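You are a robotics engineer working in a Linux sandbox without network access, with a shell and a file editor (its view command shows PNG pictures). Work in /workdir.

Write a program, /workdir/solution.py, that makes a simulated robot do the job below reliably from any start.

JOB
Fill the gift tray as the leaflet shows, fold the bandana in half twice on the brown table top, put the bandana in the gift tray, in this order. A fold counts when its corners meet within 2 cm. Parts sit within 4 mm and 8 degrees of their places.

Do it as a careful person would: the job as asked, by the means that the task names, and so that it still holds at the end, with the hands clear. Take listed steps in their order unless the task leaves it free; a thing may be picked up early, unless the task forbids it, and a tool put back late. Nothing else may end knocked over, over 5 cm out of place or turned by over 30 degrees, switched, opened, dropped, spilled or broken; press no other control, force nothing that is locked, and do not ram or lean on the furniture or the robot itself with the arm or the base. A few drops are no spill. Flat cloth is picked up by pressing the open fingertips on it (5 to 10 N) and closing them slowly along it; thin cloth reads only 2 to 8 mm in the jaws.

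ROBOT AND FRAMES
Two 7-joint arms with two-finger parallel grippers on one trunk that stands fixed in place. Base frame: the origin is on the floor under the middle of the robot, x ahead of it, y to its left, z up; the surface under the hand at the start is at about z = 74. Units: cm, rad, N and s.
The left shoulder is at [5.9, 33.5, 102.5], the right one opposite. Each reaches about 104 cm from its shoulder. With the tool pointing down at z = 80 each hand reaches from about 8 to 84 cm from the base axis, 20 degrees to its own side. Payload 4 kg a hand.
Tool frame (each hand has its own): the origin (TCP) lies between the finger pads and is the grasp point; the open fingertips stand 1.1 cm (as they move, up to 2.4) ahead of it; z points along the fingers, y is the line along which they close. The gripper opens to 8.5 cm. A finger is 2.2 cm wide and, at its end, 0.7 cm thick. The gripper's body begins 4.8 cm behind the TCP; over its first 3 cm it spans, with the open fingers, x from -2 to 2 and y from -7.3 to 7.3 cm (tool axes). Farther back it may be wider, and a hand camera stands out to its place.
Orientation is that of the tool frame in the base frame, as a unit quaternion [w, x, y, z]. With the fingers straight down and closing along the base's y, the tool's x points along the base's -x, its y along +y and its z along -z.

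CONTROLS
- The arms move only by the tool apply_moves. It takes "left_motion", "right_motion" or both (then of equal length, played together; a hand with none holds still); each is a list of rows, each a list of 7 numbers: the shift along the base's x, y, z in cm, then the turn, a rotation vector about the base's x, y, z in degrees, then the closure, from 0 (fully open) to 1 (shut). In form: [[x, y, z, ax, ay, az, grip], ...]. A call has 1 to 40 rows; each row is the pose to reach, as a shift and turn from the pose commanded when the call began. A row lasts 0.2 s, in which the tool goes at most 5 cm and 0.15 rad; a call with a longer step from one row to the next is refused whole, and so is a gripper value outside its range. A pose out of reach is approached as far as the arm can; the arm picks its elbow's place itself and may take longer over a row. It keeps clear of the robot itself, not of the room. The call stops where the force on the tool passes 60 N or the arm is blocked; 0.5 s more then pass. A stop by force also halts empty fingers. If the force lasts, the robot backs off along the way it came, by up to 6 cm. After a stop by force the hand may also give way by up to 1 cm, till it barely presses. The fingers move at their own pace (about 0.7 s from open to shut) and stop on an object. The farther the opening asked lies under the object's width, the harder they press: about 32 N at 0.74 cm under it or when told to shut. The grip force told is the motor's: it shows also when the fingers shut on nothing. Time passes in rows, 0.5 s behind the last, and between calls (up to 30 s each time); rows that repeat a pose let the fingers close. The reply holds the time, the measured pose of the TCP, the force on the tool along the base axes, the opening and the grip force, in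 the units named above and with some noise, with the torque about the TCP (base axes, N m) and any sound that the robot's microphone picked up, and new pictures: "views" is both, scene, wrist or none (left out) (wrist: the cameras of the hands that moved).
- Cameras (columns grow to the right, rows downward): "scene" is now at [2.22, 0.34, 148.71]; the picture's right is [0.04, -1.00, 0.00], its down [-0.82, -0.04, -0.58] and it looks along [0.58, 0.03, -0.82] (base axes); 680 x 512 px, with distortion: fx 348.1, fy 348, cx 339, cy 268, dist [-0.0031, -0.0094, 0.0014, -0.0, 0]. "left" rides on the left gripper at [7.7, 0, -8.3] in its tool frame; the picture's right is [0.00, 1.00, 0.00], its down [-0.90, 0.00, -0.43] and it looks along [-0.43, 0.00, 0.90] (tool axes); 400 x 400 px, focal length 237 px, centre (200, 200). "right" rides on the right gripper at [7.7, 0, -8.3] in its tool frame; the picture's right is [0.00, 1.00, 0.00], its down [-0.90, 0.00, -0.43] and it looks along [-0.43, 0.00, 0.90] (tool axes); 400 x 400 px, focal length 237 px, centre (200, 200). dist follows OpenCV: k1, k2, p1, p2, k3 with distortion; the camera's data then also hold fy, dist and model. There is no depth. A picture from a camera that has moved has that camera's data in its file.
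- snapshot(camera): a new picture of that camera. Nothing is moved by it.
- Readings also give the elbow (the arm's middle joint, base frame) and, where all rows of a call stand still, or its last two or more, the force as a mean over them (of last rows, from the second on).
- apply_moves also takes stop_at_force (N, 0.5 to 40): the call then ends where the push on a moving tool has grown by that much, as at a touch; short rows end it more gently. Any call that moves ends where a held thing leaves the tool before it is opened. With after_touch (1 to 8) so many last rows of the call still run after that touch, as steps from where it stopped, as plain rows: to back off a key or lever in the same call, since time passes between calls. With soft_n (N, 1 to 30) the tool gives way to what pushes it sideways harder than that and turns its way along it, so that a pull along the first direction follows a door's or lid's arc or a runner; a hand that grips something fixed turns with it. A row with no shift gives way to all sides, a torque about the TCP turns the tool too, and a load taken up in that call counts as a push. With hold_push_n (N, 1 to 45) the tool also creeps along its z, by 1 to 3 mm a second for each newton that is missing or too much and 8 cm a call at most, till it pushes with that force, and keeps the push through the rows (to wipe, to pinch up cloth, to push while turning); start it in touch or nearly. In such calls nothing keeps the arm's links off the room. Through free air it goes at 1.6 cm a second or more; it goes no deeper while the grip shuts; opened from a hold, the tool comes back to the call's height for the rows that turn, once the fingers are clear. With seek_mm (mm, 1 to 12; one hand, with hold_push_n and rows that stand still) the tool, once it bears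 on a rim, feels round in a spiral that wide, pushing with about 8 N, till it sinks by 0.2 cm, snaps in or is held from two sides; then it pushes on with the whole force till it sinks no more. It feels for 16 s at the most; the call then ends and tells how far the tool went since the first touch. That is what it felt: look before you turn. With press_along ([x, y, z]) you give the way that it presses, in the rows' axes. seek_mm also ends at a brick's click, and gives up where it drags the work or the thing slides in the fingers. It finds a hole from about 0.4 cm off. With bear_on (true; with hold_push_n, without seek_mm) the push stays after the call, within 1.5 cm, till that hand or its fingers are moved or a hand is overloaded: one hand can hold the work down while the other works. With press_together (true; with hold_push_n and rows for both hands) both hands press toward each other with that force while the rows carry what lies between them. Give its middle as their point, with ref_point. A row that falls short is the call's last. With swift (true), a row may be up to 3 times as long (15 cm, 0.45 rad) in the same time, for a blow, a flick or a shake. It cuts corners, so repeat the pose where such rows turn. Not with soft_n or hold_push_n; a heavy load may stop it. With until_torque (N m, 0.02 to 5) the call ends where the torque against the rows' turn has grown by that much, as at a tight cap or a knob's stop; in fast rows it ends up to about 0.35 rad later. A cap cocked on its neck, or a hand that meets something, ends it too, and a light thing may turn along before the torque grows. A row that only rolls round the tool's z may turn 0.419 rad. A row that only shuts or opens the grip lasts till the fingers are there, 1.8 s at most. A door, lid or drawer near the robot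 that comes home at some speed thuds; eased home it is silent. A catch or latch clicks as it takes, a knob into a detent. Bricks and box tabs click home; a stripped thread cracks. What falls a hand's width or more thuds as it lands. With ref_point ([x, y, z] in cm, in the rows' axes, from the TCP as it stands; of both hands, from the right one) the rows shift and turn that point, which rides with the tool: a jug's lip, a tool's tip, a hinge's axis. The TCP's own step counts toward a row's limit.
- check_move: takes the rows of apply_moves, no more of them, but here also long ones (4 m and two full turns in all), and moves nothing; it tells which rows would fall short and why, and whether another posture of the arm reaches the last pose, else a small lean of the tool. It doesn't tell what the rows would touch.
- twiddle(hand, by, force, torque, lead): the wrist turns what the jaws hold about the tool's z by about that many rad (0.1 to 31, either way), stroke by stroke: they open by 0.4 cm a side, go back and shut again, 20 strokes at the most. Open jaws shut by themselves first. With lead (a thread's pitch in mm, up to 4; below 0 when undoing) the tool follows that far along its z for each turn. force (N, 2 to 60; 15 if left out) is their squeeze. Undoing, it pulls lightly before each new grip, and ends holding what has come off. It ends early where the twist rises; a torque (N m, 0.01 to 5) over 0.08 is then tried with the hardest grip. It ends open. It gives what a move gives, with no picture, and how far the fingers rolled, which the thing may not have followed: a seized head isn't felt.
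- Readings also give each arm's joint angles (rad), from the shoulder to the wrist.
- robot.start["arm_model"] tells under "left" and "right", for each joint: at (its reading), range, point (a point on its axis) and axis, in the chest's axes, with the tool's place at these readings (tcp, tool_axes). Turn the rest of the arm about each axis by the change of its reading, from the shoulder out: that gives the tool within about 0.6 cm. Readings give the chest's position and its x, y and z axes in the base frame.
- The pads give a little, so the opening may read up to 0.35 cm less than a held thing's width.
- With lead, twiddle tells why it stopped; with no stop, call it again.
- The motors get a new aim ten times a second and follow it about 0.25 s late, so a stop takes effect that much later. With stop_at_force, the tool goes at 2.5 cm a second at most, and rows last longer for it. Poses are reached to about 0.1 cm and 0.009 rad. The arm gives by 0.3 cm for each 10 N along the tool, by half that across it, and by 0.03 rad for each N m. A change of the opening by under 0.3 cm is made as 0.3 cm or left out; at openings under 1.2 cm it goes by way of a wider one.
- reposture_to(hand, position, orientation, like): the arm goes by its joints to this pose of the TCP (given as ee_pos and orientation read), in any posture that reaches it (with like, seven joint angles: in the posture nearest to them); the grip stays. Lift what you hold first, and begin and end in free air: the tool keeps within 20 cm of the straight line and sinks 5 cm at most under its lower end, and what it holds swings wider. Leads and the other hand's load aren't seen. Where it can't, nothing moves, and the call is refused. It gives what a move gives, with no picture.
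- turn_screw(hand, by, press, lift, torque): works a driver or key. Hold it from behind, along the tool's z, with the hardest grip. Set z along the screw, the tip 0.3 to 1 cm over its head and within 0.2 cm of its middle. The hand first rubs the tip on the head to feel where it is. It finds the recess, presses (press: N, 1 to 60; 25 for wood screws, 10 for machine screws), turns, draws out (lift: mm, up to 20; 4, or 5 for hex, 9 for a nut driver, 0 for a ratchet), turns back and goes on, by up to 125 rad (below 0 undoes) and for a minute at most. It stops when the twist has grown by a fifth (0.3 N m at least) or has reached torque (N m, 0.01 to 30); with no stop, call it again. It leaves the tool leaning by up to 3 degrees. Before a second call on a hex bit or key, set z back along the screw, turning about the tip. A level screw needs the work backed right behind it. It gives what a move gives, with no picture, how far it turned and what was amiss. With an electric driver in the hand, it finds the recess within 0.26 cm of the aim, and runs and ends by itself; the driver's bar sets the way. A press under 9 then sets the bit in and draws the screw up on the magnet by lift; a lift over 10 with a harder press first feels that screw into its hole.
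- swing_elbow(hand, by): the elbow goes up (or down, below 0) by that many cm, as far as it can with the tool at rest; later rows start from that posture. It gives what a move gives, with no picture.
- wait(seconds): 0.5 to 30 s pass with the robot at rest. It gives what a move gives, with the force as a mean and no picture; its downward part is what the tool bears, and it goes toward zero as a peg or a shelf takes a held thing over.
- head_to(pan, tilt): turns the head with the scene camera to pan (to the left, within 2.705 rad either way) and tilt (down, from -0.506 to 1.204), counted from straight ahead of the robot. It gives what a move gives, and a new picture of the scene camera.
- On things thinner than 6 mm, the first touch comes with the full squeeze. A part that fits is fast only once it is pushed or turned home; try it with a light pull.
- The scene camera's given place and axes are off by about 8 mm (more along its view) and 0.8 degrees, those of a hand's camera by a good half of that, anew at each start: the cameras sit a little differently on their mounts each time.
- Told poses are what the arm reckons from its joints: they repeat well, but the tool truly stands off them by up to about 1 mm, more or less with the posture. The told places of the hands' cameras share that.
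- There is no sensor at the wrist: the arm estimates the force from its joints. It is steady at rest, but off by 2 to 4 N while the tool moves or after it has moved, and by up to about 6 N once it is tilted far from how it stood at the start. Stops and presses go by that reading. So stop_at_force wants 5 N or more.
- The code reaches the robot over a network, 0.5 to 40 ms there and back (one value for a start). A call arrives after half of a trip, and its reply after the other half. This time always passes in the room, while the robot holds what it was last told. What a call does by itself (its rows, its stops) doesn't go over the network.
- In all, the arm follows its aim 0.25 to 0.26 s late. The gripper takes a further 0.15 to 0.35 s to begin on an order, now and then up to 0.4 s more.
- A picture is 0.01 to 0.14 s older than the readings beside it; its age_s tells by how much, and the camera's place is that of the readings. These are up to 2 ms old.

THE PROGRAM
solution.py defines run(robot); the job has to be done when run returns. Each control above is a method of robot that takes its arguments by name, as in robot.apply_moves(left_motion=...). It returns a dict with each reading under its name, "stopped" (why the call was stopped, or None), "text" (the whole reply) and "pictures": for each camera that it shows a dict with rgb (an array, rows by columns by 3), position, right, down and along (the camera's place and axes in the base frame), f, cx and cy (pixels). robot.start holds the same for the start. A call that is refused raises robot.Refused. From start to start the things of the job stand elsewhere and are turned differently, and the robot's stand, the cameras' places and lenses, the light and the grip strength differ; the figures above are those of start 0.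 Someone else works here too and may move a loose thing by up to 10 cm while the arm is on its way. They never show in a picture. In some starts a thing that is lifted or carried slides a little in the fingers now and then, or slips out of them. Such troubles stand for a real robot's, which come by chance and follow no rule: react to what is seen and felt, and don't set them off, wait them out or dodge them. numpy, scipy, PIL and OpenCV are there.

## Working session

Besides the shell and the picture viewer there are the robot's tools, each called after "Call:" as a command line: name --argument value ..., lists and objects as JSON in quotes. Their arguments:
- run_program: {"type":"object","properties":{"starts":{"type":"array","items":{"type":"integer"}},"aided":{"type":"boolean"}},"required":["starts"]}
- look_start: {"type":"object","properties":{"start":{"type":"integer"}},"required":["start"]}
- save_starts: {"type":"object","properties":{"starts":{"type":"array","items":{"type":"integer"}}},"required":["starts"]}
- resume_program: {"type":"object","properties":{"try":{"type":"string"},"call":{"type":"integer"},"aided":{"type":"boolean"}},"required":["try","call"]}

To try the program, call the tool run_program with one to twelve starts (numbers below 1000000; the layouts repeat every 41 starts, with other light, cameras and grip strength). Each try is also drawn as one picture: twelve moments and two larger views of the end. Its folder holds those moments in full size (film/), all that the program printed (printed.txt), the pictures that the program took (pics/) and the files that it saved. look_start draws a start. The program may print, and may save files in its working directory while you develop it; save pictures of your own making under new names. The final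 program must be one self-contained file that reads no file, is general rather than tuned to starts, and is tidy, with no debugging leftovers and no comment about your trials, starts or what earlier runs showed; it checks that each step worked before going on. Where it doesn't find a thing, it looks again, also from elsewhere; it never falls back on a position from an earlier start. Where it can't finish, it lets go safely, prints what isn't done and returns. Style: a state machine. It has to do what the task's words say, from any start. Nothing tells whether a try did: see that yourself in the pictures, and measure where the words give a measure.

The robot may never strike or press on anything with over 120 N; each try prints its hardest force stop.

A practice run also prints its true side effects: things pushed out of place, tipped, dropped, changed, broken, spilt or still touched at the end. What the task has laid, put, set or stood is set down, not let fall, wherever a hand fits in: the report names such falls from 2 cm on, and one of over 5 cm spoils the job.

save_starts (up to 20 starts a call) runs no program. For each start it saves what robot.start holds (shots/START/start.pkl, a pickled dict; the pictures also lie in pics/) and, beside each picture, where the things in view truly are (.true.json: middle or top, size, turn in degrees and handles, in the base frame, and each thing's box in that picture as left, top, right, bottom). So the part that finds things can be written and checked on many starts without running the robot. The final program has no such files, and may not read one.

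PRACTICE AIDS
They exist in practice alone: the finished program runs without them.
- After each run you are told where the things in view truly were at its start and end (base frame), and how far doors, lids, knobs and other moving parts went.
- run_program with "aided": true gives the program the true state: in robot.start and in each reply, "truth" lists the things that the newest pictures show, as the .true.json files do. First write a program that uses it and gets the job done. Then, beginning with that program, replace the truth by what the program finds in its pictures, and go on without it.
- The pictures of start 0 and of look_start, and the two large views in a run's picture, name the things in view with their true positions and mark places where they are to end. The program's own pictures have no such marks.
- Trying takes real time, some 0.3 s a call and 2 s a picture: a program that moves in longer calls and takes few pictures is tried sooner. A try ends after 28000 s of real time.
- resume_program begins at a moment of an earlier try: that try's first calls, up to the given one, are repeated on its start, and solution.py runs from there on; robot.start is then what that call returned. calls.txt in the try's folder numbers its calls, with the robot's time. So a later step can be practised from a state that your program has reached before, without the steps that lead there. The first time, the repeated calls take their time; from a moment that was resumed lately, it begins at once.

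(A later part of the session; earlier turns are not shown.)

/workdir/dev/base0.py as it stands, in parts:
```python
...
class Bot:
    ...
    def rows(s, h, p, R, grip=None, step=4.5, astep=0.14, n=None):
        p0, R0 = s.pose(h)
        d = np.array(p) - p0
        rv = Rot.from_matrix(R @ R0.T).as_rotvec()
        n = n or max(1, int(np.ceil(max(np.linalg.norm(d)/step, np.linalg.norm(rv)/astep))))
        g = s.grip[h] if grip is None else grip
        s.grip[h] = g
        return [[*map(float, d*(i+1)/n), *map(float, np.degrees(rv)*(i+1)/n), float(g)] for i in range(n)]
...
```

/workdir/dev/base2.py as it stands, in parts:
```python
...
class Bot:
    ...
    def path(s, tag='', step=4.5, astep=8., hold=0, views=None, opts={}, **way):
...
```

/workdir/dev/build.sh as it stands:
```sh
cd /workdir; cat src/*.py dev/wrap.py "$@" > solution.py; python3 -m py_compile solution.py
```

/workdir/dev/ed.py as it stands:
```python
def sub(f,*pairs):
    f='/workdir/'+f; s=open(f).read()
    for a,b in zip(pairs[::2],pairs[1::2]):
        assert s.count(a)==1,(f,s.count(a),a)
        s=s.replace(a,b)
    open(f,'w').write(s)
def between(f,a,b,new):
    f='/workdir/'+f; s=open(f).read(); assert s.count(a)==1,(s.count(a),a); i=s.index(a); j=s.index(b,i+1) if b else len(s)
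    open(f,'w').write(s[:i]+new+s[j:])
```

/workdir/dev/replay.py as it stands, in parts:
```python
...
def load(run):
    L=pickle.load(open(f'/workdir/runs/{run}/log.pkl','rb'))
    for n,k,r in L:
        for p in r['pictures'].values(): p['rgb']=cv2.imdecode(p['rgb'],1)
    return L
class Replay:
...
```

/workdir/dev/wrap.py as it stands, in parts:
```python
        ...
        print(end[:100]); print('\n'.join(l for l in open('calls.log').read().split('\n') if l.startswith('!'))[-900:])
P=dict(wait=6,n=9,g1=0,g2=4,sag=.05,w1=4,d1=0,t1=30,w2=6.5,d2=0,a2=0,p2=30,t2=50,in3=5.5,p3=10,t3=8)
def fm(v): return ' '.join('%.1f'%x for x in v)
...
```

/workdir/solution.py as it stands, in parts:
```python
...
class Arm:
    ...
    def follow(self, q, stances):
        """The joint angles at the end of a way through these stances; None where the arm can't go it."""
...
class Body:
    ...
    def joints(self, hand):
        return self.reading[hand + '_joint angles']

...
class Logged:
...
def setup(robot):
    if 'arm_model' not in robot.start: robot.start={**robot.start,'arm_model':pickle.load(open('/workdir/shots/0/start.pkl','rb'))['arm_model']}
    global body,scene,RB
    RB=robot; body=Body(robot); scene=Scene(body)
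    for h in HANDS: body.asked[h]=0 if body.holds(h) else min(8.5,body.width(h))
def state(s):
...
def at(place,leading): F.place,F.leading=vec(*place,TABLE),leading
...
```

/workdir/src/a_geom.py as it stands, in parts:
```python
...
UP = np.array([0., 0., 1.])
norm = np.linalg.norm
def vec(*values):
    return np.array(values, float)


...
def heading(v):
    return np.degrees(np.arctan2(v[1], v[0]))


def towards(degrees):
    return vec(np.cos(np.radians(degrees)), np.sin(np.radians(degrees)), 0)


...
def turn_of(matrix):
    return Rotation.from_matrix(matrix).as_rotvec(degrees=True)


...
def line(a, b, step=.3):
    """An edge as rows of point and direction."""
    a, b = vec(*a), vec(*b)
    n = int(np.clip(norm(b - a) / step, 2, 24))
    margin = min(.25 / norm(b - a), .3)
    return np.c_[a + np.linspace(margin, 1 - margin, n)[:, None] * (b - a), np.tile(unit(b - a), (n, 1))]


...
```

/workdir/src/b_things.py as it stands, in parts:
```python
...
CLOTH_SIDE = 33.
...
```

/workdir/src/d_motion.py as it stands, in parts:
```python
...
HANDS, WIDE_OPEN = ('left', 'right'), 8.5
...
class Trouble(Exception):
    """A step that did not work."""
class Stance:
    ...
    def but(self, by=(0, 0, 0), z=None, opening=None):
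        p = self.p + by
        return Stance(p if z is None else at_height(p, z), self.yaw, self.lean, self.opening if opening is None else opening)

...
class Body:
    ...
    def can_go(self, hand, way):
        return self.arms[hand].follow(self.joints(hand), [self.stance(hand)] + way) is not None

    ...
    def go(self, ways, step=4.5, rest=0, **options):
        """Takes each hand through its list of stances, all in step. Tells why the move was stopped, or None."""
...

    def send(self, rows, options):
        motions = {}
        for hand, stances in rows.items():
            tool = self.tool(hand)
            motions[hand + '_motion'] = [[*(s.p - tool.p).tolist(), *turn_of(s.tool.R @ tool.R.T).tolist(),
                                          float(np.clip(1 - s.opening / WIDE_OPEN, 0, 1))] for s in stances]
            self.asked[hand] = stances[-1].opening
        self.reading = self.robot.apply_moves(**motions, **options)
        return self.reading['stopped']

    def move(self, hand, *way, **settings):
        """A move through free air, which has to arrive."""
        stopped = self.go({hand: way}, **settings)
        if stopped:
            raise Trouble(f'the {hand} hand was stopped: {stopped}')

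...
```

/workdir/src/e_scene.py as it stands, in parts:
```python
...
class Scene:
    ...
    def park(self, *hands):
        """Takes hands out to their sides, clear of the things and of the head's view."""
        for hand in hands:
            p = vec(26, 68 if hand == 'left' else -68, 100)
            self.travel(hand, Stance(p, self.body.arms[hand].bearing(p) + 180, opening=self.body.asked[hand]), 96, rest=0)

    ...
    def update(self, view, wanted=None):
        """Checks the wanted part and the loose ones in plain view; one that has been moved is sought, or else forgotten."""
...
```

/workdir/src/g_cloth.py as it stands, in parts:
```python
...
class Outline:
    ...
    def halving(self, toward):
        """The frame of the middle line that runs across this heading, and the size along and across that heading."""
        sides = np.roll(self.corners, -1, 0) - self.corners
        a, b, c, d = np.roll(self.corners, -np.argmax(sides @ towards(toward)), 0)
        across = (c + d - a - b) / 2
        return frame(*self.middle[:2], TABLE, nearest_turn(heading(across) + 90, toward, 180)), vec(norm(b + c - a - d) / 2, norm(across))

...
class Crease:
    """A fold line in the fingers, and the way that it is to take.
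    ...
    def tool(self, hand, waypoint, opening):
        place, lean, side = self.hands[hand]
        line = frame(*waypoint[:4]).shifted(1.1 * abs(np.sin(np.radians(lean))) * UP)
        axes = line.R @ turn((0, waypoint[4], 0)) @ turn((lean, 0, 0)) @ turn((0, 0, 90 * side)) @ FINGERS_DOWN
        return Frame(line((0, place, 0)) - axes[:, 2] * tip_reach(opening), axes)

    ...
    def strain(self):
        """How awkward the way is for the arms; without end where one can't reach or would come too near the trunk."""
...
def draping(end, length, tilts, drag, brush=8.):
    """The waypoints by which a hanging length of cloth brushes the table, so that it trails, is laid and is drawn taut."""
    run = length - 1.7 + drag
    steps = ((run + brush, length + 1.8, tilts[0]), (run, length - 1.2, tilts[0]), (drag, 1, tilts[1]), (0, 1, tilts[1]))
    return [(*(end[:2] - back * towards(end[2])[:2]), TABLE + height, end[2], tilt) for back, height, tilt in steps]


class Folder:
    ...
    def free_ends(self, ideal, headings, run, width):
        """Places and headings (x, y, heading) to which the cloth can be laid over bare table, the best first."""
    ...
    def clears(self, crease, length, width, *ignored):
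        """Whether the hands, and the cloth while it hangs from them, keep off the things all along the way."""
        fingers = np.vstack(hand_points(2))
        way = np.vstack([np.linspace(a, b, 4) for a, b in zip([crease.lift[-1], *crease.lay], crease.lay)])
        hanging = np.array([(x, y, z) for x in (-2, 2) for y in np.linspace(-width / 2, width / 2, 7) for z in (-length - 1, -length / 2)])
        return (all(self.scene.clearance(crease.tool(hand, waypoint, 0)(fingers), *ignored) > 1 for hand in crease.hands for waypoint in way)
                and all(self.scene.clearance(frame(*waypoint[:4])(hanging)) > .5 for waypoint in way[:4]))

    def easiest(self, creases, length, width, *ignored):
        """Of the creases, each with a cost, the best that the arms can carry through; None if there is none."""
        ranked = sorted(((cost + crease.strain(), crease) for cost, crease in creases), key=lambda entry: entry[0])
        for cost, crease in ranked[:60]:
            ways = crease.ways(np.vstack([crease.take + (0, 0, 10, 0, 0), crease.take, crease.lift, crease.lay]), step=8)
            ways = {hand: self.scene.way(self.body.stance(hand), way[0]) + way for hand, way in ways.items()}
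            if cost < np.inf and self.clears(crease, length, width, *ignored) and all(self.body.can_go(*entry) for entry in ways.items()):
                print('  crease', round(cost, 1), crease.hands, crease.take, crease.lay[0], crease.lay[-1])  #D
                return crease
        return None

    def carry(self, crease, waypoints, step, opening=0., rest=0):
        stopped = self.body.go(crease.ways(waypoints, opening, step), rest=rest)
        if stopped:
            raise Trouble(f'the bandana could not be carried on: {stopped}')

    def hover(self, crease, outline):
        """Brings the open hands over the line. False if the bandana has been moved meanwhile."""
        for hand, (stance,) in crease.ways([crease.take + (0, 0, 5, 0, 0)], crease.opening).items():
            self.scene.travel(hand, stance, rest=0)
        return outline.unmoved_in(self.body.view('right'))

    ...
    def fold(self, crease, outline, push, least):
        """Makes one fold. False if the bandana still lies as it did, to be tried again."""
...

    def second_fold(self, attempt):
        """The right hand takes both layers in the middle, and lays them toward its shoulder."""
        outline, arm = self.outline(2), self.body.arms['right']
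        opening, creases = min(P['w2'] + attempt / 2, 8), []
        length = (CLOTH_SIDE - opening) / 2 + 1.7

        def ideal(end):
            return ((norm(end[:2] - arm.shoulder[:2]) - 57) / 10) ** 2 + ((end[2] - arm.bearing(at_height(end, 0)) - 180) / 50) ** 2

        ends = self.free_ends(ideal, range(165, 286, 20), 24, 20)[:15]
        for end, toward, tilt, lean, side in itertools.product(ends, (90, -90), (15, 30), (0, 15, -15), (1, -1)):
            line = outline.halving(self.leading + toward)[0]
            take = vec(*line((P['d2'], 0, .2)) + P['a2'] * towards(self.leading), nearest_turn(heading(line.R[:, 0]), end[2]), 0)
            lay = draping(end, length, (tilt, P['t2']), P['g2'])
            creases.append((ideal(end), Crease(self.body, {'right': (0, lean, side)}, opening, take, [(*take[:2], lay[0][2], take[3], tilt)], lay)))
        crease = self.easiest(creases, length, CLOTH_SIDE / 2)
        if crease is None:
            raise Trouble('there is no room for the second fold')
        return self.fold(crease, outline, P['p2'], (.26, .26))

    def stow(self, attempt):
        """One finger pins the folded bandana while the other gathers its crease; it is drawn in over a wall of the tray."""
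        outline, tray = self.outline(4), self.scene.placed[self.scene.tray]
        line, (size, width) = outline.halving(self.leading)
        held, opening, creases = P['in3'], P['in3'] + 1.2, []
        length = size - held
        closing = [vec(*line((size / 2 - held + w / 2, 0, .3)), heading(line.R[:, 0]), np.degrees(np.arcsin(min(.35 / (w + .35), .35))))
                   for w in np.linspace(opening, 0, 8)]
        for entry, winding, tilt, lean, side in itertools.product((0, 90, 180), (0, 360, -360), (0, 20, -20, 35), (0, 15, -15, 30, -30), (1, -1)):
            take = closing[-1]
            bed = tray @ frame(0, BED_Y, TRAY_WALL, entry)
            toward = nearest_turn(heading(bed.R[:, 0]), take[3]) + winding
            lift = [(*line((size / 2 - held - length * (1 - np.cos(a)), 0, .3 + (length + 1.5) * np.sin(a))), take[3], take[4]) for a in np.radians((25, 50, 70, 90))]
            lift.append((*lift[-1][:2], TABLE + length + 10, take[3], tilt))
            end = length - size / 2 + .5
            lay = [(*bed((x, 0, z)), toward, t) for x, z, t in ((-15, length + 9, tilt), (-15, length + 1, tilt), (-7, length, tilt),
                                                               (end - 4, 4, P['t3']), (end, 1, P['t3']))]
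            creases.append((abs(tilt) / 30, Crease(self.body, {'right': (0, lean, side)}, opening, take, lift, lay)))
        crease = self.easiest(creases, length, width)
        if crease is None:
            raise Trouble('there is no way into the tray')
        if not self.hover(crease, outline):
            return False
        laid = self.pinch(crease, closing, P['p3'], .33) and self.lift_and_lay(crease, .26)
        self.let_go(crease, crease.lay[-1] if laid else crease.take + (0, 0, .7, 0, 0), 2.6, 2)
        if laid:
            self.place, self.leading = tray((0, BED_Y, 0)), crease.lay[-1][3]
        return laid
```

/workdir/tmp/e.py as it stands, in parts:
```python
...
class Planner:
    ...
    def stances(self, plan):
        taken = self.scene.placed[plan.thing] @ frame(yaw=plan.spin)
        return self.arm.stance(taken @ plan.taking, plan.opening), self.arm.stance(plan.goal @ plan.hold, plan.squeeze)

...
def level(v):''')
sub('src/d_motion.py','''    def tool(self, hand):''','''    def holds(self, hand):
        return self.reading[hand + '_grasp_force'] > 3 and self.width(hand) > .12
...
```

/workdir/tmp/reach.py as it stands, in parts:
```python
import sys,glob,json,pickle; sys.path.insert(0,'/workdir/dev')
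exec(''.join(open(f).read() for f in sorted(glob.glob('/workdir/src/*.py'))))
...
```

```bash
cd /workdir; cat > tmp/p1.py <<'EOF'
import sys; sys.path.insert(0,'/workdir/dev')
from ed import *
between('src/d_motion.py','    def send(self, rows, options):','    def move(self, hand','''    def motions(self, rows):
        tools = {hand: self.tool(hand) for hand in rows}
        return {hand + '_motion': [[*(s.p - tool.p).tolist(), *turn_of(s.tool.R @ tool.R.T).tolist(),
                                    float(np.clip(1 - s.opening / WIDE_OPEN, 0, 1))] for s in rows[hand]] for hand, tool in tools.items()}

    def send(self, rows, options):
        self.reading = self.robot.apply_moves(**self.motions(rows), **options)
        self.asked.update({hand: stances[-1].opening for hand, stances in rows.items()})
        return self.reading['stopped']

    def can_go_together(self, ways):
        """Asks the robot whether the arms can go these ways in step without meeting."""
        text = self.robot.check_move(**self.motions(ways))['text']
        print('  check', text[:200])  #D
        return 'every row is in reach' in text

''')
between('src/g_cloth.py','    def easiest(self','    def carry(self','''    def approach(self, crease):
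        """The ways by which the hands, one after the other, come beside their places, and then together over them."""
        ways = {hand: [self.body.stance(hand)] for hand in crease.hands}
        over = crease.ways([crease.take + (0, 0, 5, 0, 0)], crease.opening)
        for hand in sorted(crease.hands, reverse=True):
            place = crease.hands[hand][0]
            aside = over[hand][0].but(by=np.sign(place) * max(14 - abs(place), 0) * towards(crease.take[3] + 90) + 3 * UP)
            for stance in self.scene.way(ways[hand][0], aside):
                for other, way in ways.items():
                    way.append(stance if other == hand else way[-1])
        return {hand: way[1:] + over[hand] for hand, way in ways.items()}

    def easiest(self, creases, length, width, *ignored):
        """Of the creases, each with a cost, the best that the arms can carry through; None if there is none."""
        ranked = sorted(((cost + crease.strain(), crease) for cost, crease in creases), key=lambda entry: entry[0])
        for cost, crease in ranked[:80]:
            if cost < np.inf and self.clears(crease, length, width, *ignored):
                onward = crease.ways(np.vstack([crease.take, crease.lift, crease.lay]))
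                ways = {hand: way + onward[hand] for hand, way in self.approach(crease).items()}
                if all(self.body.can_go(*entry) for entry in ways.items()) and self.body.can_go_together(ways):
                    print('! crease', round(cost, 1), *crease.hands.values(), crease.take[[0, 1, 3]], crease.lay[-1][[0, 1, 3]])  #D
                    return crease
        return None

''')
between('src/g_cloth.py','        for hand, (stance,) in crease.ways([crease.take + (0, 0, 5, 0, 0)], crease.opening).items():',"        return outline.unmoved_in",'''        stopped = self.body.go(self.approach(crease))
        if stopped:
            raise Trouble(f'the hands did not get to the bandana: {stopped}')
''')
between('src/g_cloth.py','    def second_fold(','    def stow(','''    def second_fold(self, attempt):
        """The hands stand one behind the other on the middle line and take both layers."""
        outline, arm = self.outline(2), self.body.arms['right']
        line, (_, width) = outline.halving(self.leading - 90)
        opening, creases = min(P['w2'] + attempt / 2, 8), []
        take, length = vec(*line((P['d2'], 0, .2)), heading(line.R[:, 0]) % 360, 0), (CLOTH_SIDE - opening) / 2 + P['l2']

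        def ideal(end):
            return (norm(end[:2] - (48, 6)) / 12) ** 2 + ((end[2] - P['h2']) / 30) ** 2

        for end, tilt, (left, right) in itertools.product(self.free_ends(ideal, P['hs'], 24, 20)[:12], (15, 30), P['ls']):
            hands = {'left': (P['a2'] - width / 2, left, 1), 'right': (width / 2 - P['b2'], -right, -1)}
            lay = draping(end, length, (tilt, P['t2']), P['g2'])
            creases.append((ideal(end), Crease(self.body, hands, opening, take, [(*take[:2], lay[0][2], take[3], 0)], lay)))
        crease = self.easiest(creases, length, width)
        if crease is None:
            raise Trouble('there is no room for the second fold')
        laid = self.fold(crease, outline, P['p2'], (.26, .26))
        self.scene.park('left')
        return laid

''')
sub('dev/wrap.py','g2=4,sag=.05,','g2=0,l2=1,h2=170,hs=(120,135,150,165,180),ls=((5,5),(0,15),(10,10),(0,25),(15,15),(10,25)),b2=2.6,','a2=0,p2=30,t2=50','a2=2.6,p2=30,t2=30')
sub('src/g_cloth.py',"for back, height, tilt in steps]","for back, height, tilt in steps[:3 + bool(drag)]]")
EOF
python3 tmp/p1.py; sh dev/build.sh dev/e_cloth.py; echo 'f2()' > tmp/queue.txt
```

```text
(no output)
```

Call:
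resume_program --try "046_start3" --call 221 --aided true

```text
start 3: the program ran to its end; ended at 397 s after 2 calls; force stops 0; side effects: none; picture: runs/062_start3/film.png
truly, at the start (base frame, cm): gift tray middle [53.8, -55.0, 75.5], turned 113.0 degrees; divider bar middle [66.0, -17.8, 75.8], turned -89.0 degrees; velvet insert middle [73.2, -14.7, 77.3], turned 86.0 degrees; yellow miniature middle [43.3, -34.6, 76.5], turned -137.0 degrees; green miniature middle [50.1, -20.1, 76.5], turned -103.0 degrees; blue miniature middle [50.8, -27.3, 76.5], turned -113.0 degrees; pink miniature middle [54.1, -16.8, 76.5], turned 137.0 degrees; hand cream pot middle [56.7, -23.3, 75.6], turned 67.0 degrees; gold scarf ring middle [56.0, -31.5, 74.7], turned -102.0 degrees; silver scarf ring middle [60.9, -17.7, 74.7], turned 17.0 degrees; bandana middle [53.4, 17.0, 74.2], its own corners [[33.7, 28.6, 74.2], [41.2, -2.3, 74.1], [73.1, 4.5, 74.3], [65.8, 36.7, 74.1]], 94% lying open; brown table top top [70.5, -13.0, 74.0], turned -90.0 degrees; gift tray top [57.3, -53.5, 74.4], turned 113.0 degrees
truly, at the end (base frame, cm): gift tray middle [53.5, -55.5, 75.5], turned 113.0 degrees; velvet insert middle [43.5, -59.6, 77.7], turned 113.0 degrees; yellow miniature middle [46.6, -67.2, 79.1], turned 113.0 degrees; green miniature middle [45.4, -64.3, 79.1], turned 112.0 degrees; bandana middle [58.2, 4.2, 74.3], its own corners [[65.6, 21.0, 74.1], [65.8, -12.2, 74.2], [65.9, -12.8, 74.5], [66.2, 20.6, 74.3]], 49% lying open; brown table top top [70.5, -13.0, 74.0], turned -90.0 degrees
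<run_path>.Trouble: there is no room for the second fold
! job f2()
```

```bash
cd /workdir; ls runs/062_start3; cat runs/062_start3/calls.log | cut -c1-220 | head -40; cat dev/replay.py; cat tmp/reach.py
```

```text
calls.log
calls.txt
film
film.png
log.pkl
pics
printed.txt
solution.py
! job f2()
1 apply t397.3 r6  r[15] [57.99  4.06 97.99] F[-1.3, 0.7, 0.7] w2.39 g0.1 q[-0.1  1.6 -0.7] 
2 snaps t0.0 r7 camera=right 
  outline True 550 [ 49.53 -12.11  65.85 -13.08  66.07  20.5   49.31  20.29]
Traceback (most recent call last):
  File "solution.py", line 1706, in run
    try: (globals().get('exp') or _run)(LOG)
         ~~~~~~~~~~~~~~~~~~~~~~~~~~~~~~^^^^^
  File "solution.py", line 1758, in exp
    setup(robot); exec(job(),globals())
                  ~~~~^^^^^^^^^^^^^^^^^
  File "<string>", line 1, in <module>
  File "solution.py", line 1777, in f2
    def f2(b=2,**kw): state(3); at((58,4),180); P.update(kw); cloth(1,b)
                                                              ~~~~~^^^^^
  File "solution.py", line 1756, in cloth
    for step,layers in ((F.first_fold,2),(F.second_fold,4),(F.stow,4))[a:b]: rep(step,layers)
                                                                             ~~~^^^^^^^^^^^^^
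  File "solution.py", line 1752, in rep
    if step(k): break
       ~~~~^^^
  File "solution.py", line 1637, in second_fold
    raise Trouble('there is no room for the second fold')
<run_path>.Trouble: there is no room for the second fold
import sys,os,pickle,cv2,numpy as np
class Done(Exception): pass
def load(run):
    L=pickle.load(open(f'/workdir/runs/{run}/log.pkl','rb'))
    for n,k,r in L:
        for p in r['pictures'].values(): p['rgb']=cv2.imdecode(p['rgb'],1)
    return L
class Replay:
    class Refused(Exception): pass
    def __init__(s,run): s.L=load(run); s.start=s.L[0][2]; s.i=0
    def __getattr__(s,name):
        def call(**kw):
            s.i+=1
            while s.i<len(s.L) and s.L[s.i][0]!=name and name=='snapshot': s.i+=1
            if s.i>=len(s.L): raise Done()
            if s.L[s.i][0]!=name: s.i-=1
            return s.L[s.i][2]
        return call
if __name__=='__main__':
    os.makedirs('/workdir/tmp/rp',exist_ok=True); os.chdir('/workdir/tmp/rp')
    G={}; exec(compile(open('/workdir/solution.py').read(),'/workdir/solution.py','exec'),G)
    for r in sys.argv[1:]:
        G['run'](Replay(r)); print('==',r); print(''.join(l for l in open('calls.log') if not l[0].isdigit()))
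import sys,glob,json,pickle; sys.path.insert(0,'/workdir/dev')
exec(''.join(open(f).read() for f in sorted(glob.glob('/workdir/src/*.py'))))
np.set_printoptions(precision=0,suppress=True)
for s in range(40):
    st=pickle.load(open(f'/workdir/shots/{s}/start.pkl','rb')); T=json.load(open(glob.glob(f'/workdir/shots/{s}/pics/*scene*.true.json')[0]))
    T=T if isinstance(T,list) else T['things']
    b=[t for t in T if t['name']=='bandana'][0]; c=np.array(b['own_corners']); tb=[t for t in T if 'table' in t['name']][0]
    E=(tb.get('top') or tb.get('centre'))[0]-36.5
    Lm,Rm=(c[0]+c[3])/2,(c[1]+c[2])/2; e=level(Lm-Rm); f=np.cross(e,UP); A=Arm(st,'right'); p=at_height(Rm+5*e,74)
    sp=[A.span(Stance.by_tips(p,90+heading(f),e*l,4).tool) for l in (0,15,30,45)]
    tr=([t for t in T if t['name']=='gift tray' and 'centre' in t]+[dict(centre=[0,0],yaw=0)])[0]; lf=([t for t in T if t['name']=='leaflet']+[dict(centre=[0,0])])[0]
    py=max(t['centre'][1]+(10 if t['name'] in('divider bar','velvet insert') else 2) for t in T if 'centre' in t and t['name'] not in('bandana','leaflet','gift tray') and 'table' not in t['name'])
    print(s,'E%.0f'%E,'c',c.mean(0)[:2],'yaw%.0f'%heading(f),'minx%.0f'%c[:,0].min(),'span',np.array(sp),'tray',np.array(tr['centre'][:2]),'%.0f'%tr['yaw'],'leaf',np.array(lf['centre'][:2]),'parts y%.0f'%py)
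```

```bash
cd /workdir; cat > dev/off.py <<'EOF'
# offline harness: solution.py namespace + replay of a run's log
import sys,os; sys.path.insert(0,'/workdir/dev')
from replay import *
os.makedirs('/workdir/tmp/rp',exist_ok=True); os.chdir('/workdir/tmp/rp')
exec(compile(open('/workdir/solution.py').read(),'/workdir/solution.py','exec'),globals())
def begin(run):
    global LOG
    LOG=Logged(Replay(run)); setup(LOG)
EOF
cat > tmp/t1.py <<'EOF'
exec(open('/workdir/dev/off.py').read())
begin('062_start3'); state(3); at((58,4),180)
def easiest(creases,length,width):
    ranked = sorted(((cost + crease.strain(), crease) for cost, crease in creases), key=lambda entry: entry[0])
    for cost,crease in ranked[:12]:
        onward = crease.ways(np.vstack([crease.take, crease.lift, crease.lay]))
        ways = {hand: way + onward[hand] for hand, way in F.approach(crease).items()}
        print(cost,crease.hands,crease.take,crease.lay[-1],F.clears(crease,length,width))
        for h,way in ways.items():
            q=body.joints(h); way=[body.stance(h)]+way
            for i,(a,b) in enumerate(zip(way,way[1:])):
                q2=body.arms[h].follow(q,[a,b])
                if q2 is None: print('   ',h,'fails at',i,'of',len(way)-1,b.p,b.yaw,b.lean,'from',np.round(q,2)); break
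                q=q2
F.easiest=easiest
print(body.arms['left'].range.T,body.arms['right'].range.T)
F.second_fold(0)
EOF
python3 tmp/t1.py 2>&1 | cut -c1-200 | head -50
```

```text
[[-3.05 -2.2  -3.05  0.03 -3.05 -2.04 -3.05]
 [ 3.05  2.2   3.05  2.53  3.05  2.04  3.05]] [[-3.05 -2.2  -3.05  0.03 -3.05 -2.04 -3.05]
 [ 3.05  2.2   3.05  2.53  3.05  2.04  3.05]]
  outline True 550 [ 49.53 -12.11  65.85 -13.08  66.07  20.5   49.31  20.29]
inf {'left': (np.float64(-5.673653105362879), 5, 1), 'right': (np.float64(5.673653105362879), -5, -1)} [57.69  3.9  74.2  88.69  0.  ] [ 48.   4.  75. 165.  30.] True
    left fails at 2 of 10 [71.84  3.58 89.  ] 178.6852170254504 [-5.    0.11] from [ 1.59 -0.3   2.56  1.71  0.17  1.18 -0.12]
    right fails at 7 of 10 [65.72 -6.84 92.49] 435.6586732984093 [15.76  1.01] from [ 0.33  0.85 -0.82  1.2   0.68  1.29  1.99]
inf {'left': (np.float64(-5.673653105362879), 0, 1), 'right': (np.float64(5.673653105362879), -15, -1)} [57.69  3.9  74.2  88.69  0.  ] [ 48.   4.  75. 165.  30.] True
    left fails at 2 of 10 [71.69  3.58 89.  ] 178.6852170254504 [0. 0.] from [ 1.59 -0.3   2.56  1.71  0.17  1.18 -0.12]
    right fails at 7 of 10 [65.63 -7.25 92.61] 436.98594560872743 [18.08 10.86] from [ 0.38  0.75 -0.75  1.39  0.79  1.12  1.83]
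inf {'left': (np.float64(-5.673653105362879), 10, 1), 'right': (np.float64(5.673653105362879), -10, -1)} [57.69  3.9  74.2  88.69  0.  ] [ 48.   4.  75. 165.  30.] True
    left fails at 2 of 10 [71.99  3.57 89.  ] 178.6852170254504 [-10.     0.23] from [ 1.59 -0.3   2.56  1.71  0.17  1.18 -0.12]
    right fails at 7 of 10 [65.67 -7.05 92.56] 436.3198187946695 [16.96  5.93] from [ 0.35  0.8  -0.79  1.3   0.73  1.2   1.92]
inf {'left': (np.float64(-5.673653105362879), 0, 1), 'right': (np.float64(5.673653105362879), -25, -1)} [57.69  3.9  74.2  88.69  0.  ] [ 48.   4.  75. 165.  30.] True
    left fails at 2 of 10 [71.69  3.58 89.  ] 178.6852170254504 [0. 0.] from [ 1.59 -0.3   2.56  1.71  0.17  1.18 -0.12]
    right fails at 7 of 10 [65.56 -7.64 92.65] 438.3435952078203 [20.09 20.78] from [ 0.48  0.66 -0.63  1.56  0.93  0.98  1.63]
inf {'left': (np.float64(-5.673653105362879), 15, 1), 'right': (np.float64(5.673653105362879), -15, -1)} [57.69  3.9  74.2  88.69  0.  ] [ 48.   4.  75. 165.  30.] True
    left fails at 2 of 10 [72.15  3.57 89.  ] 178.6852170254504 [-15.     0.34] from [ 1.59 -0.3   2.56  1.71  0.17  1.18 -0.12]
    right fails at 7 of 10 [65.63 -7.25 92.61] 436.98594560872743 [18.08 10.86] from [ 0.38  0.75 -0.75  1.39  0.79  1.12  1.83]
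inf {'left': (np.float64(-5.673653105362879), 10, 1), 'right': (np.float64(5.673653105362879), -25, -1)} [57.69  3.9  74.2  88.69  0.  ] [ 48.   4.  75. 165.  30.] True
    left fails at 2 of 10 [71.99  3.57 89.  ] 178.6852170254504 [-10.     0.23] from [ 1.59 -0.3   2.56  1.71  0.17  1.18 -0.12]
    right fails at 7 of 10 [65.56 -7.64 92.65] 438.3435952078203 [20.09 20.78] from [ 0.48  0.66 -0.63  1.56  0.93  0.98  1.63]
inf {'left': (np.float64(-5.673653105362879), 5, 1), 'right': (np.float64(5.673653105362879), -5, -1)} [57.69  3.9  74.2  88.69  0.  ] [ 48.   4.  75. 165.  30.] True
    left fails at 2 of 10 [71.84  3.58 89.  ] 178.6852170254504 [-5.    0.11] from [ 1.59 -0.3   2.56  1.71  0.17  1.18 -0.12]
    right fails at 7 of 10 [65.16 -6.69 92.25] 436.34053568416033 [30.26 -2.69] from [ 0.33  0.85 -0.82  1.2   0.68  1.29  1.99]
inf {'left': (np.float64(-5.673653105362879), 0, 1), 'right': (np.float64(5.673653105362879), -15, -1)} [57.69  3.9  74.2  88.69  0.  ] [ 48.   4.  75. 165.  30.] True
    left fails at 2 of 10 [71.69  3.58 89.  ] 178.6852170254504 [0. 0.] from [ 1.59 -0.3   2.56  1.71  0.17  1.18 -0.12]
    right fails at 7 of 10 [65.08 -7.1  92.37] 439.0406769807086 [32.35  7.58] from [ 0.38  0.75 -0.75  1.39  0.79  1.12  1.83]
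inf {'left': (np.float64(-5.673653105362879), 10, 1), 'right': (np.float64(5.673653105362879), -10, -1)} [57.69  3.9  74.2  88.69  0.  ] [ 48.   4.  75. 165.  30.] True
    left fails at 2 of 10 [71.99  3.57 89.  ] 178.6852170254504 [-10.     0.23] from [ 1.59 -0.3   2.56  1.71  0.17  1.18 -0.12]
    right fails at 7 of 10 [65.11 -6.9  92.32] 437.68582261329567 [31.38  2.43] from [ 0.35  0.8  -0.79  1.3   0.73  1.2   1.92]
inf {'left': (np.float64(-5.673653105362879), 0, 1), 'right': (np.float64(5.673653105362879), -25, -1)} [57.69  3.9  74.2  88.69  0.  ] [ 48.   4.  75. 165.  30.] True
    left fails at 2 of 10 [71.69  3.58 89.  ] 178.6852170254504 [0. 0.] from [ 1.59 -0.3   2.56  1.71  0.17  1.18 -0.12]
    right fails at 7 of 10 [65.05 -7.51 92.42] 441.79908178181114 [33.81 17.98] from [ 0.48  0.66 -0.63  1.56  0.93  0.98  1.63]
inf {'left': (np.float64(-5.673653105362879), 15, 1), 'right': (np.float64(5.673653105362879), -15, -1)} [57.69  3.9  74.2  88.69  0.  ] [ 48.   4.  75. 165.  30.] True
    left fails at 2 of 10 [72.15  3.57 89.  ] 178.6852170254504 [-15.     0.34] from [ 1.59 -0.3   2.56  1.71  0.17  1.18 -0.12]
    right fails at 7 of 10 [65.08 -7.1  92.37] 439.0406769807086 [32.35  7.58] from [ 0.38  0.75 -0.75  1.39  0.79  1.12  1.83]
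inf {'left': (np.float64(-5.673653105362879), 10, 1), 'right': (np.float64(5.673653105362879), -25, -1)} [57.69  3.9  74.2  88.69  0.  ] [ 48.   4.  75. 165.  30.] True
    left fails at 2 of 10 [71.99  3.57 89.  ] 178.6852170254504 [-10.     0.23] from [ 1.59 -0.3   2.56  1.71  0.17  1.18 -0.12]
    right fails at 7 of 10 [65.05 -7.51 92.42] 441.79908178181114 [33.81 17.98] from [ 0.48  0.66 -0.63  1.56  0.93  0.98  1.63]
Traceback (most recent call last):
  File "/workdir/tmp/t1.py", line 17, in <module>
    F.second_fold(0)
    ~~~~~~~~~~~~~^^^
  File "/workdir/solution.py", line 1637, in second_fold
    raise Trouble('there is no room for the second fold')
Trouble: there is no room for the second fold
```

```bash
cd /workdir; cat > tmp/p1.py <<'EOF'
import sys; sys.path.insert(0,'/workdir/dev')
from ed import *
sub('src/g_cloth.py',"""            place = crease.hands[hand][0]
            aside = over[hand][0].but(by=np.sign(place) * max(14 - abs(place), 0) * towards(crease.take[3] + 90) + 3 * UP)
""","""            aside = over[hand][0].but(by=(-2, 8 if hand == 'left' else -8, 3))
""")
between('src/g_cloth.py','    def second_fold(','    def stow(','''    def second_fold(self, attempt):
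        """The hands stand one behind the other on the middle line and take both layers."""
        outline, opening, creases = self.outline(2), min(P['w2'] + attempt / 2, 8), []
        length = (CLOTH_SIDE - opening) / 2 + P['l2']

        def ideal(end):
            return (norm(end[:2] - 12 * towards(end[2])[:2] - (48, 6)) / 8) ** 2

        for toward in P['hs']:
            line, (_, width) = outline.halving(self.leading + toward)
            take = vec(*line((P['d2'], 0, .2)), heading(line.R[:, 0]) % 360, 0)
            ends = self.free_ends(ideal, take[3] + np.array(P['turns']), 24, 20)[:20]
            for end, tilt, side, (left, right) in itertools.product(ends, P['tilts'], P['sides'], P['ls']):
                place = side * (width / 2 - P['a2'])
                hands = {'left': (-place, side * left, side), 'right': (place, -side * right, -side)}
                lay = draping(end, length, (tilt, P['t2']), P['g2'])
                creases.append((ideal(end), Crease(self.body, hands, opening, take, [(*take[:2], lay[0][2], take[3], 0)], lay)))
        crease = self.easiest(creases, length, width)
        if crease is None:
            raise Trouble('there is no room for the second fold')
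        laid = self.fold(crease, outline, P['p2'], (.26, .26))
        self.scene.park('left')
        return laid

''')
sub('dev/wrap.py','h2=170,hs=(120,135,150,165,180),ls=((5,5),(0,15),(10,10),(0,25),(15,15),(10,25)),b2=2.6,','hs=(90,-90),turns=(0,),tilts=(15,),sides=(1,-1),ls=((0,15),(0,25),(15,0),(25,0)),')
sub('src/g_cloth.py',"*crease.hands.values()","*[np.array(v) for v in crease.hands.values()]")
EOF
python3 tmp/p1.py; sh dev/build.sh dev/e_cloth.py; python3 tmp/t1.py 2>&1 | sed 's/np.float64//g' | cut -c1-200 | head -50;  echo 'f2()' > tmp/queue.txt
```

```text
[[-3.05 -2.2  -3.05  0.03 -3.05 -2.04 -3.05]
 [ 3.05  2.2   3.05  2.53  3.05  2.04  3.05]] [[-3.05 -2.2  -3.05  0.03 -3.05 -2.04 -3.05]
 [ 3.05  2.2   3.05  2.53  3.05  2.04  3.05]]
  outline True 550 [ 49.53 -12.11  65.85 -13.08  66.07  20.5   49.31  20.29]
3.9800711224663714 {'left': ((-5.673653105362879), 0, 1), 'right': ((5.673653105362879), -15, -1)} [57.69  3.9  74.2  88.69  0.  ] [48.   12.   75.   88.69 30.  ] True
    left fails at 2 of 10 [61.36 11.77 89.  ] 178.6852170254504 [0. 0.] from [ 1.59 -0.3   2.56  1.71  0.17  1.18 -0.12]
4.370330456864039 {'left': ((-5.673653105362879), 0, 1), 'right': ((5.673653105362879), -15, -1)} [57.69  3.9  74.2  88.69  0.  ] [51.   12.   75.   88.69 30.  ] True
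    left fails at 2 of 10 [61.36 11.77 89.  ] 178.6852170254504 [0. 0.] from [ 1.59 -0.3   2.56  1.71  0.17  1.18 -0.12]
4.601295440285839 {'left': ((5.673653105362879), 0, -1), 'right': ((-5.673653105362879), 15, 1)} [ 57.69   3.9   74.2  268.69   0.  ] [ 48.     0.    75.   268.69  30.  ] True
    left fails at 2 of 10 [61.36 11.77 89.  ] 178.6852170254504 [0. 0.] from [ 1.59 -0.3   2.56  1.71  0.17  1.18 -0.12]
4.746519441671527 {'left': ((5.673653105362879), 0, -1), 'right': ((-5.673653105362879), 15, 1)} [ 57.69   3.9   74.2  268.69   0.  ] [ 48.     4.    75.   268.69  30.  ] True
    left fails at 2 of 10 [61.36 11.77 89.  ] 178.6852170254504 [0. 0.] from [ 1.59 -0.3   2.56  1.71  0.17  1.18 -0.12]
    right fails at 9 of 10 [41.67  2.97 77.32] 354.6445400447418 [16.36 28.92] from [ 0.55  0.74 -0.73  1.55  0.86  0.79  1.46]
4.751960406852182 {'left': ((5.673653105362879), 0, -1), 'right': ((-5.673653105362879), 15, 1)} [ 57.69   3.9   74.2  268.69   0.  ] [ 51.     0.    75.   268.69  30.  ] True
    left fails at 2 of 10 [61.36 11.77 89.  ] 178.6852170254504 [0. 0.] from [ 1.59 -0.3   2.56  1.71  0.17  1.18 -0.12]
4.7791167476963885 {'left': ((-5.673653105362879), 0, 1), 'right': ((5.673653105362879), -25, -1)} [57.69  3.9  74.2  88.69  0.  ] [48.   16.   75.   88.69 30.  ] True
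    left fails at 2 of 10 [61.36 11.77 89.  ] 178.6852170254504 [0. 0.] from [ 1.59 -0.3   2.56  1.71  0.17  1.18 -0.12]
4.869166955136178 {'left': ((-5.673653105362879), 0, 1), 'right': ((5.673653105362879), -15, -1)} [57.69  3.9  74.2  88.69  0.  ] [48.    8.   75.   88.69 30.  ] True
    left fails at 2 of 10 [61.36 11.77 89.  ] 178.6852170254504 [0. 0.] from [ 1.59 -0.3   2.56  1.71  0.17  1.18 -0.12]
4.9173009166152335 {'left': ((5.673653105362879), 0, -1), 'right': ((-5.673653105362879), 15, 1)} [ 57.69   3.9   74.2  268.69   0.  ] [ 51.     4.    75.   268.69  30.  ] True
    left fails at 2 of 10 [61.36 11.77 89.  ] 178.6852170254504 [0. 0.] from [ 1.59 -0.3   2.56  1.71  0.17  1.18 -0.12]
5.043976626713361 {'left': ((-5.673653105362879), 0, 1), 'right': ((5.673653105362879), -25, -1)} [57.69  3.9  74.2  88.69  0.  ] [48.   12.   75.   88.69 30.  ] True
    left fails at 2 of 10 [61.36 11.77 89.  ] 178.6852170254504 [0. 0.] from [ 1.59 -0.3   2.56  1.71  0.17  1.18 -0.12]
5.1556145226198 {'left': ((-5.673653105362879), 0, 1), 'right': ((5.673653105362879), -25, -1)} [57.69  3.9  74.2  88.69  0.  ] [51.   16.   75.   88.69 30.  ] True
    left fails at 2 of 10 [61.36 11.77 89.  ] 178.6852170254504 [0. 0.] from [ 1.59 -0.3   2.56  1.71  0.17  1.18 -0.12]
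5.161662929521046 {'left': ((5.673653105362879), 0, -1), 'right': ((-5.673653105362879), 15, 1)} [ 57.69   3.9   74.2  268.69   0.  ] [ 45.     4.    75.   268.69  30.  ] True
    left fails at 2 of 10 [61.36 11.77 89.  ] 178.6852170254504 [0. 0.] from [ 1.59 -0.3   2.56  1.71  0.17  1.18 -0.12]
5.180917733492157 {'left': ((-5.673653105362879), 0, 1), 'right': ((5.673653105362879), -15, -1)} [57.69  3.9  74.2  88.69  0.  ] [51.    8.   75.   88.69 30.  ] True
    left fails at 2 of 10 [61.36 11.77 89.  ] 178.6852170254504 [0. 0.] from [ 1.59 -0.3   2.56  1.71  0.17  1.18 -0.12]
Traceback (most recent call last):
  File "/workdir/tmp/t1.py", line 17, in <module>
    F.second_fold(0)
    ~~~~~~~~~~~~~^^^
  File "/workdir/solution.py", line 1639, in second_fold
    raise Trouble('there is no room for the second fold')
Trouble: there is no room for the second fold
```

Call:
resume_program --try "046_start3" --call 221 --aided true

```text
start 3: the program ran to its end; ended at 397 s after 2 calls; force stops 0; side effects: none; picture: runs/063_start3/film.png
truly, at the start (base frame, cm): gift tray middle [53.8, -55.0, 75.5], turned 113.0 degrees; divider bar middle [66.0, -17.8, 75.8], turned -89.0 degrees; velvet insert middle [73.2, -14.7, 77.3], turned 86.0 degrees; yellow miniature middle [43.3, -34.6, 76.5], turned -137.0 degrees; green miniature middle [50.1, -20.1, 76.5], turned -103.0 degrees; blue miniature middle [50.8, -27.3, 76.5], turned -113.0 degrees; pink miniature middle [54.1, -16.8, 76.5], turned 137.0 degrees; hand cream pot middle [56.7, -23.3, 75.6], turned 67.0 degrees; gold scarf ring middle [56.0, -31.5, 74.7], turned -102.0 degrees; silver scarf ring middle [60.9, -17.7, 74.7], turned 17.0 degrees; bandana middle [53.4, 17.0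, 74.2], its own corners [[33.7, 28.6, 74.2], [41.2, -2.3, 74.1], [73.1, 4.5, 74.3], [65.8, 36.7, 74.1]], 94% lying open; brown table top top [70.5, -13.0, 74.0], turned -90.0 degrees; gift tray top [57.3, -53.5, 74.4], turned 113.0 degrees
truly, at the end (base frame, cm): gift tray middle [53.5, -55.5, 75.5], turned 113.0 degrees; velvet insert middle [43.5, -59.6, 77.7], turned 113.0 degrees; yellow miniature middle [46.6, -67.2, 79.1], turned 113.0 degrees; green miniature middle [45.4, -64.3, 79.1], turned 112.0 degrees; bandana middle [58.2, 4.2, 74.3], its own corners [[65.6, 21.0, 74.1], [65.8, -12.2, 74.2], [65.9, -12.8, 74.5], [66.2, 20.6, 74.3]], 49% lying open; brown table top top [70.5, -13.0, 74.0], turned -90.0 degrees
<run_path>.Trouble: there is no room for the second fold
! job f2()
```

```bash
cd /workdir; cat > tmp/t2.py <<'EOF'
import sys; sys.path.insert(0,'/workdir/dev')
from replay import *
np.set_printoptions(precision=2,suppress=True,linewidth=200)
for run,h in (('046_start3','left'),('017_start3','left')):
  L=load(run); last=None
  for i,(n,k,r) in enumerate(L):
    if h+'_ee_pos' in r and (h+'_motion' in k or i==0): print(i,np.array(r[h+'_ee_pos']),np.array(r[h+'_joint angles']),np.array(r[h+'_elbow']))
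EOF
python3 tmp/t2.py; python3 tmp/reach.py
```

```text
0 [ 26.03  67.96 100.01] [-0.38  0.35  0.93  1.71 -0.29  1.23  0.33] [ 19.7   39.21 141.8 ]
9 [51.34 27.35 81.36] [ 0.53  0.71  0.62  1.8  -0.54  0.82 -1.44] [ 30.3   19.7  134.21]
13 [51.31 27.38 77.  ] [ 0.48  0.78  0.55  1.83 -0.61  0.7  -1.38] [ 32.8   19.91 132.2 ]
14 [51.4  27.3  76.48] [ 0.48  0.79  0.54  1.83 -0.62  0.69 -1.38] [ 33.    19.69 131.92]
15 [51.04 27.4  79.61] [ 0.53  0.71  0.59  1.88 -0.58  0.68 -1.41] [ 30.21  19.5  134.21]
16 [71.15 14.82 92.63] [ 0.59  0.84  0.64  1.1  -0.47  1.07 -1.59] [ 32.61  15.81 130.19]
18 [49.87 14.87 77.23] [ 0.71  0.7   0.19  2.24 -0.61 -0.28 -1.53] [ 27.    15.71 134.59]
19 [49.78 14.76 77.6 ] [ 0.71  0.69  0.2   2.24 -0.62 -0.27 -1.53] [ 26.61  15.81 134.88]
20 [47.78 14.82 85.22] [ 1.08  0.51  0.65  2.25 -0.75  0.04 -1.4 ] [ 16.28  14.99 139.09]
21 [ 26.1   67.98 100.03] [ 1.59 -0.3   2.56  1.71  0.17  1.19 -0.12] [  7.9   45.18 142.7 ]
0 [ 37.38   3.79 103.94] [ 0.68  0.3  -0.09  1.52  0.03  1.32  2.37] [ 16.1   25.51 142.62]
1 [ 29.77  46.65 101.3 ] [ 0.02 -0.05  0.53  2.02  0.03  1.18  0.84] [  4.    33.71 144.5 ]
2 [ 25.97  68.04 100.02] [-0.37  0.36  0.93  1.71 -0.3   1.23  0.33] [ 19.77  39.3  141.7 ]
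0 E34 c [56. 33.] yaw4 minx39 span [75. 70. 65. 62.] tray [ 55. -31.] 78 leaf [0 0] parts y11
1 E34 c [56. 23.] yaw6 minx38 span [69. 64. 61. 59.] tray [ 57. -46.] 7 leaf [ 87. -44.] parts y2
2 E39 c [62. 34.] yaw21 minx41 span [83. 80. 78. 78.] tray [ 58. -39.] 36 leaf [0 0] parts y8
3 E34 c [53. 17.] yaw13 minx34 span [64. 61. 59. 58.] tray [ 54. -55.] 113 leaf [0 0] parts y-5
4 E29 c [53. 28.] yaw3 minx36 span [69. 63. 59. 56.] tray [ 54. -40.] -77 leaf [0 0] parts y8
5 E39 c [63. 32.] yaw-3 minx46 span [78. 72. 67. 63.] tray [ 58. -39.] -174 leaf [0 0] parts y12
6 E34 c [55. 29.] yaw11 minx36 span [73. 68. 65. 63.] tray [ 47. -37.] -1 leaf [0 0] parts y9
7 E44 c [62. 27.] yaw4 minx44 span [76. 71. 67. 65.] tray [ 72. -43.] -87 leaf [0 0] parts y5
8 E34 c [60. 23.] yaw16 minx39 span [73. 70. 68. 67.] tray [ 58. -49.] 6 leaf [ 86. -37.] parts y2
9 E29 c [54. 23.] yaw20 minx33 span [70. 67. 65. 65.] tray [ 52. -42.] 81 leaf [0 0] parts y2
10 E44 c [68. 30.] yaw-15 minx48 span [79. 72. 66. 61.] tray [ 60. -48.] 161 leaf [0 0] parts y3
11 E34 c [58. 29.] yaw-10 minx39 span [72. 65. 59. 54.] tray [ 59. -44.] -61 leaf [ 93. -19.] parts y4
12 E34 c [55. 29.] yaw4 minx38 span [72. 66. 62. 59.] tray [ 58. -38.] -55 leaf [ 90. -24.] parts y18
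13 E34 c [58. 31.] yaw8 minx40 span [76. 71. 67. 65.] tray [ 53. -39.] 172 leaf [ 85. -33.] parts y12
14 E49 c [72. 19.] yaw-1 minx55 span [78. 73. 70. 68.] tray [ 70. -54.] 91 leaf [0 0] parts y-2
15 E34 c [54. 26.] yaw3 minx37 span [69. 63. 59. 56.] tray [ 62. -49.] -25 leaf [0 0] parts y6
16 E44 c [64. 16.] yaw-3 minx46 span [69. 64. 60. 58.] tray [ 68. -52.] 162 leaf [0 0] parts y-1
17 E44 c [63. 13.] yaw7 minx44 span [68. 65. 63. 62.] tray [ 71. -57.] -89 leaf [0 0] parts y-8
18 E34 c [54. 12.] yaw0 minx37 span [59. 54. 51. 50.] tray [ 56. -56.] -116 leaf [0 0] parts y-7
19 E34 c [60. 24.] yaw5 minx42 span [72. 68. 64. 62.] tray [ 61. -50.] 160 leaf [0 0] parts y1
20 E29 c [51. 31.] yaw14 minx31 span [72. 68. 64. 62.] tray [ 51. -42.] 1 leaf [0 0] parts y5
21 E39 c [60. 14.] yaw4 minx42 span [66. 62. 59. 58.] tray [ 61. -56.] -19 leaf [0 0] parts y4
22 E39 c [63. 20.] yaw-18 minx43 span [69. 62. 55. 51.] tray [ 55. -49.] -91 leaf [ 93. -47.] parts y-6
23 E29 c [50. 20.] yaw-0 minx34 span [62. 56. 51. 49.] tray [ 53. -51.] -112 leaf [ 86. -44.] parts y-2
24 E44 c [69. 33.] yaw8 minx51 span [85. 81. 78. 76.] tray [ 66. -37.] -18 leaf [0 0] parts y12
25 E49 c [70. 19.] yaw5 minx52 span [77. 74. 71. 70.] tray [ 72. -51.] -75 leaf [0 0] parts y-4
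26 E39 c [61. 20.] yaw17 minx40 span [72. 70. 68. 68.] tray [ 64. -50.] 10 leaf [0 0] parts y-5
27 E39 c [63. 15.] yaw2 minx46 span [69. 65. 62. 60.] tray [ 64. -61.] 166 leaf [0 0] parts y-10
28 E34 c [54. 12.] yaw4 minx36 span [60. 56. 53. 52.] tray [ 61. -59.] 15 leaf [0 0] parts y-10
29 E44 c [64. 18.] yaw12 minx44 span [73. 70. 68. 68.] tray [ 70. -56.] -68 leaf [0 0] parts y-2
30 E34 c [58. 19.] yaw16 minx38 span [70. 67. 65. 65.] tray [ 54. -52.] -103 leaf [0 0] parts y-4
31 E29 c [50. 29.] yaw4 minx32 span [68. 62. 57. 54.] tray [ 55. -30.] 80 leaf [0 0] parts y20
32 E39 c [61. 23.] yaw18 minx40 span [74. 72. 70. 70.] tray [ 65. -45.] -168 leaf [0 0] parts y2
33 E39 c [57. 22.] yaw5 minx39 span [69. 64. 60. 58.] tray [ 66. -54.] 138 leaf [0 0] parts y-0
34 E34 c [55. 19.] yaw7 minx36 span [65. 61. 58. 56.] tray [ 56. -54.] -54 leaf [0 0] parts y3
35 E29 c [52. 17.] yaw13 minx32 span [63. 59. 57. 56.] tray [ 49. -46.] -88 leaf [ 85. -47.] parts y-7
36 E29 c [51. 26.] yaw-2 minx34 span [66. 59. 54. 50.] tray [ 56. -39.] -1 leaf [ 87. -34.] parts y7
37 E34 c [55. 13.] yaw-1 minx38 span [60. 55. 52. 50.] tray [ 54. -58.] -106 leaf [0 0] parts y-9
38 E34 c [57. 27.] yaw3 minx40 span [72. 66. 62. 59.] tray [ 50. -47.] -162 leaf [ 86. -23.] parts y6
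39 E34 c [58. 28.] yaw9 minx39 span [74. 69. 66. 64.] tray [ 58. -42.] 151 leaf [ 87. -37.] parts y8
```

```bash
cd /workdir; cat > tmp/p1.py <<'EOF'
import sys; sys.path.insert(0,'/workdir/dev')
from ed import *
sub('src/g_cloth.py',"if all(self.body.can_go(*entry) for entry in ways.items()) and self.body.can_go_together(ways):","if self.body.can_go_together(ways):")
EOF
python3 tmp/p1.py; sh dev/build.sh dev/e_cloth.py;  echo 'f2()' > tmp/queue.txt
```

```text
(no output)
```

Call:
resume_program --try "046_start3" --call 221 --aided true

```text
start 3: the program ran to its end; ended at 399 s after 3 calls; force stops 0; side effects: none; picture: runs/064_start3/film.png
truly, at the start (base frame, cm): gift tray middle [53.8, -55.0, 75.5], turned 113.0 degrees; divider bar middle [66.0, -17.8, 75.8], turned -89.0 degrees; velvet insert middle [73.2, -14.7, 77.3], turned 86.0 degrees; yellow miniature middle [43.3, -34.6, 76.5], turned -137.0 degrees; green miniature middle [50.1, -20.1, 76.5], turned -103.0 degrees; blue miniature middle [50.8, -27.3, 76.5], turned -113.0 degrees; pink miniature middle [54.1, -16.8, 76.5], turned 137.0 degrees; hand cream pot middle [56.7, -23.3, 75.6], turned 67.0 degrees; gold scarf ring middle [56.0, -31.5, 74.7], turned -102.0 degrees; silver scarf ring middle [60.9, -17.7, 74.7], turned 17.0 degrees; bandana middle [53.4, 17.0, 74.2], its own corners [[33.7, 28.6, 74.2], [41.2, -2.3, 74.1], [73.1, 4.5, 74.3], [65.8, 36.7, 74.1]], 94% lying open; brown table top top [70.5, -13.0, 74.0], turned -90.0 degrees; gift tray top [57.3, -53.5, 74.4], turned 113.0 degrees
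truly, at the end (base frame, cm): gift tray middle [53.5, -55.5, 75.5], turned 113.0 degrees; velvet insert middle [43.5, -59.6, 77.7], turned 113.0 degrees; yellow miniature middle [46.6, -67.2, 79.1], turned 113.0 degrees; green miniature middle [45.4, -64.3, 79.1], turned 112.0 degrees; bandana middle [58.2, 4.2, 74.3], its own corners [[65.6, 21.0, 74.1], [65.8, -12.2, 74.2], [65.9, -12.8, 74.5], [66.2, 20.6, 74.3]], 49% lying open; brown table top top [70.5, -13.0, 74.0], turned -90.0 degrees
KeyError: 'left_ee_pos'
! job f2()
```

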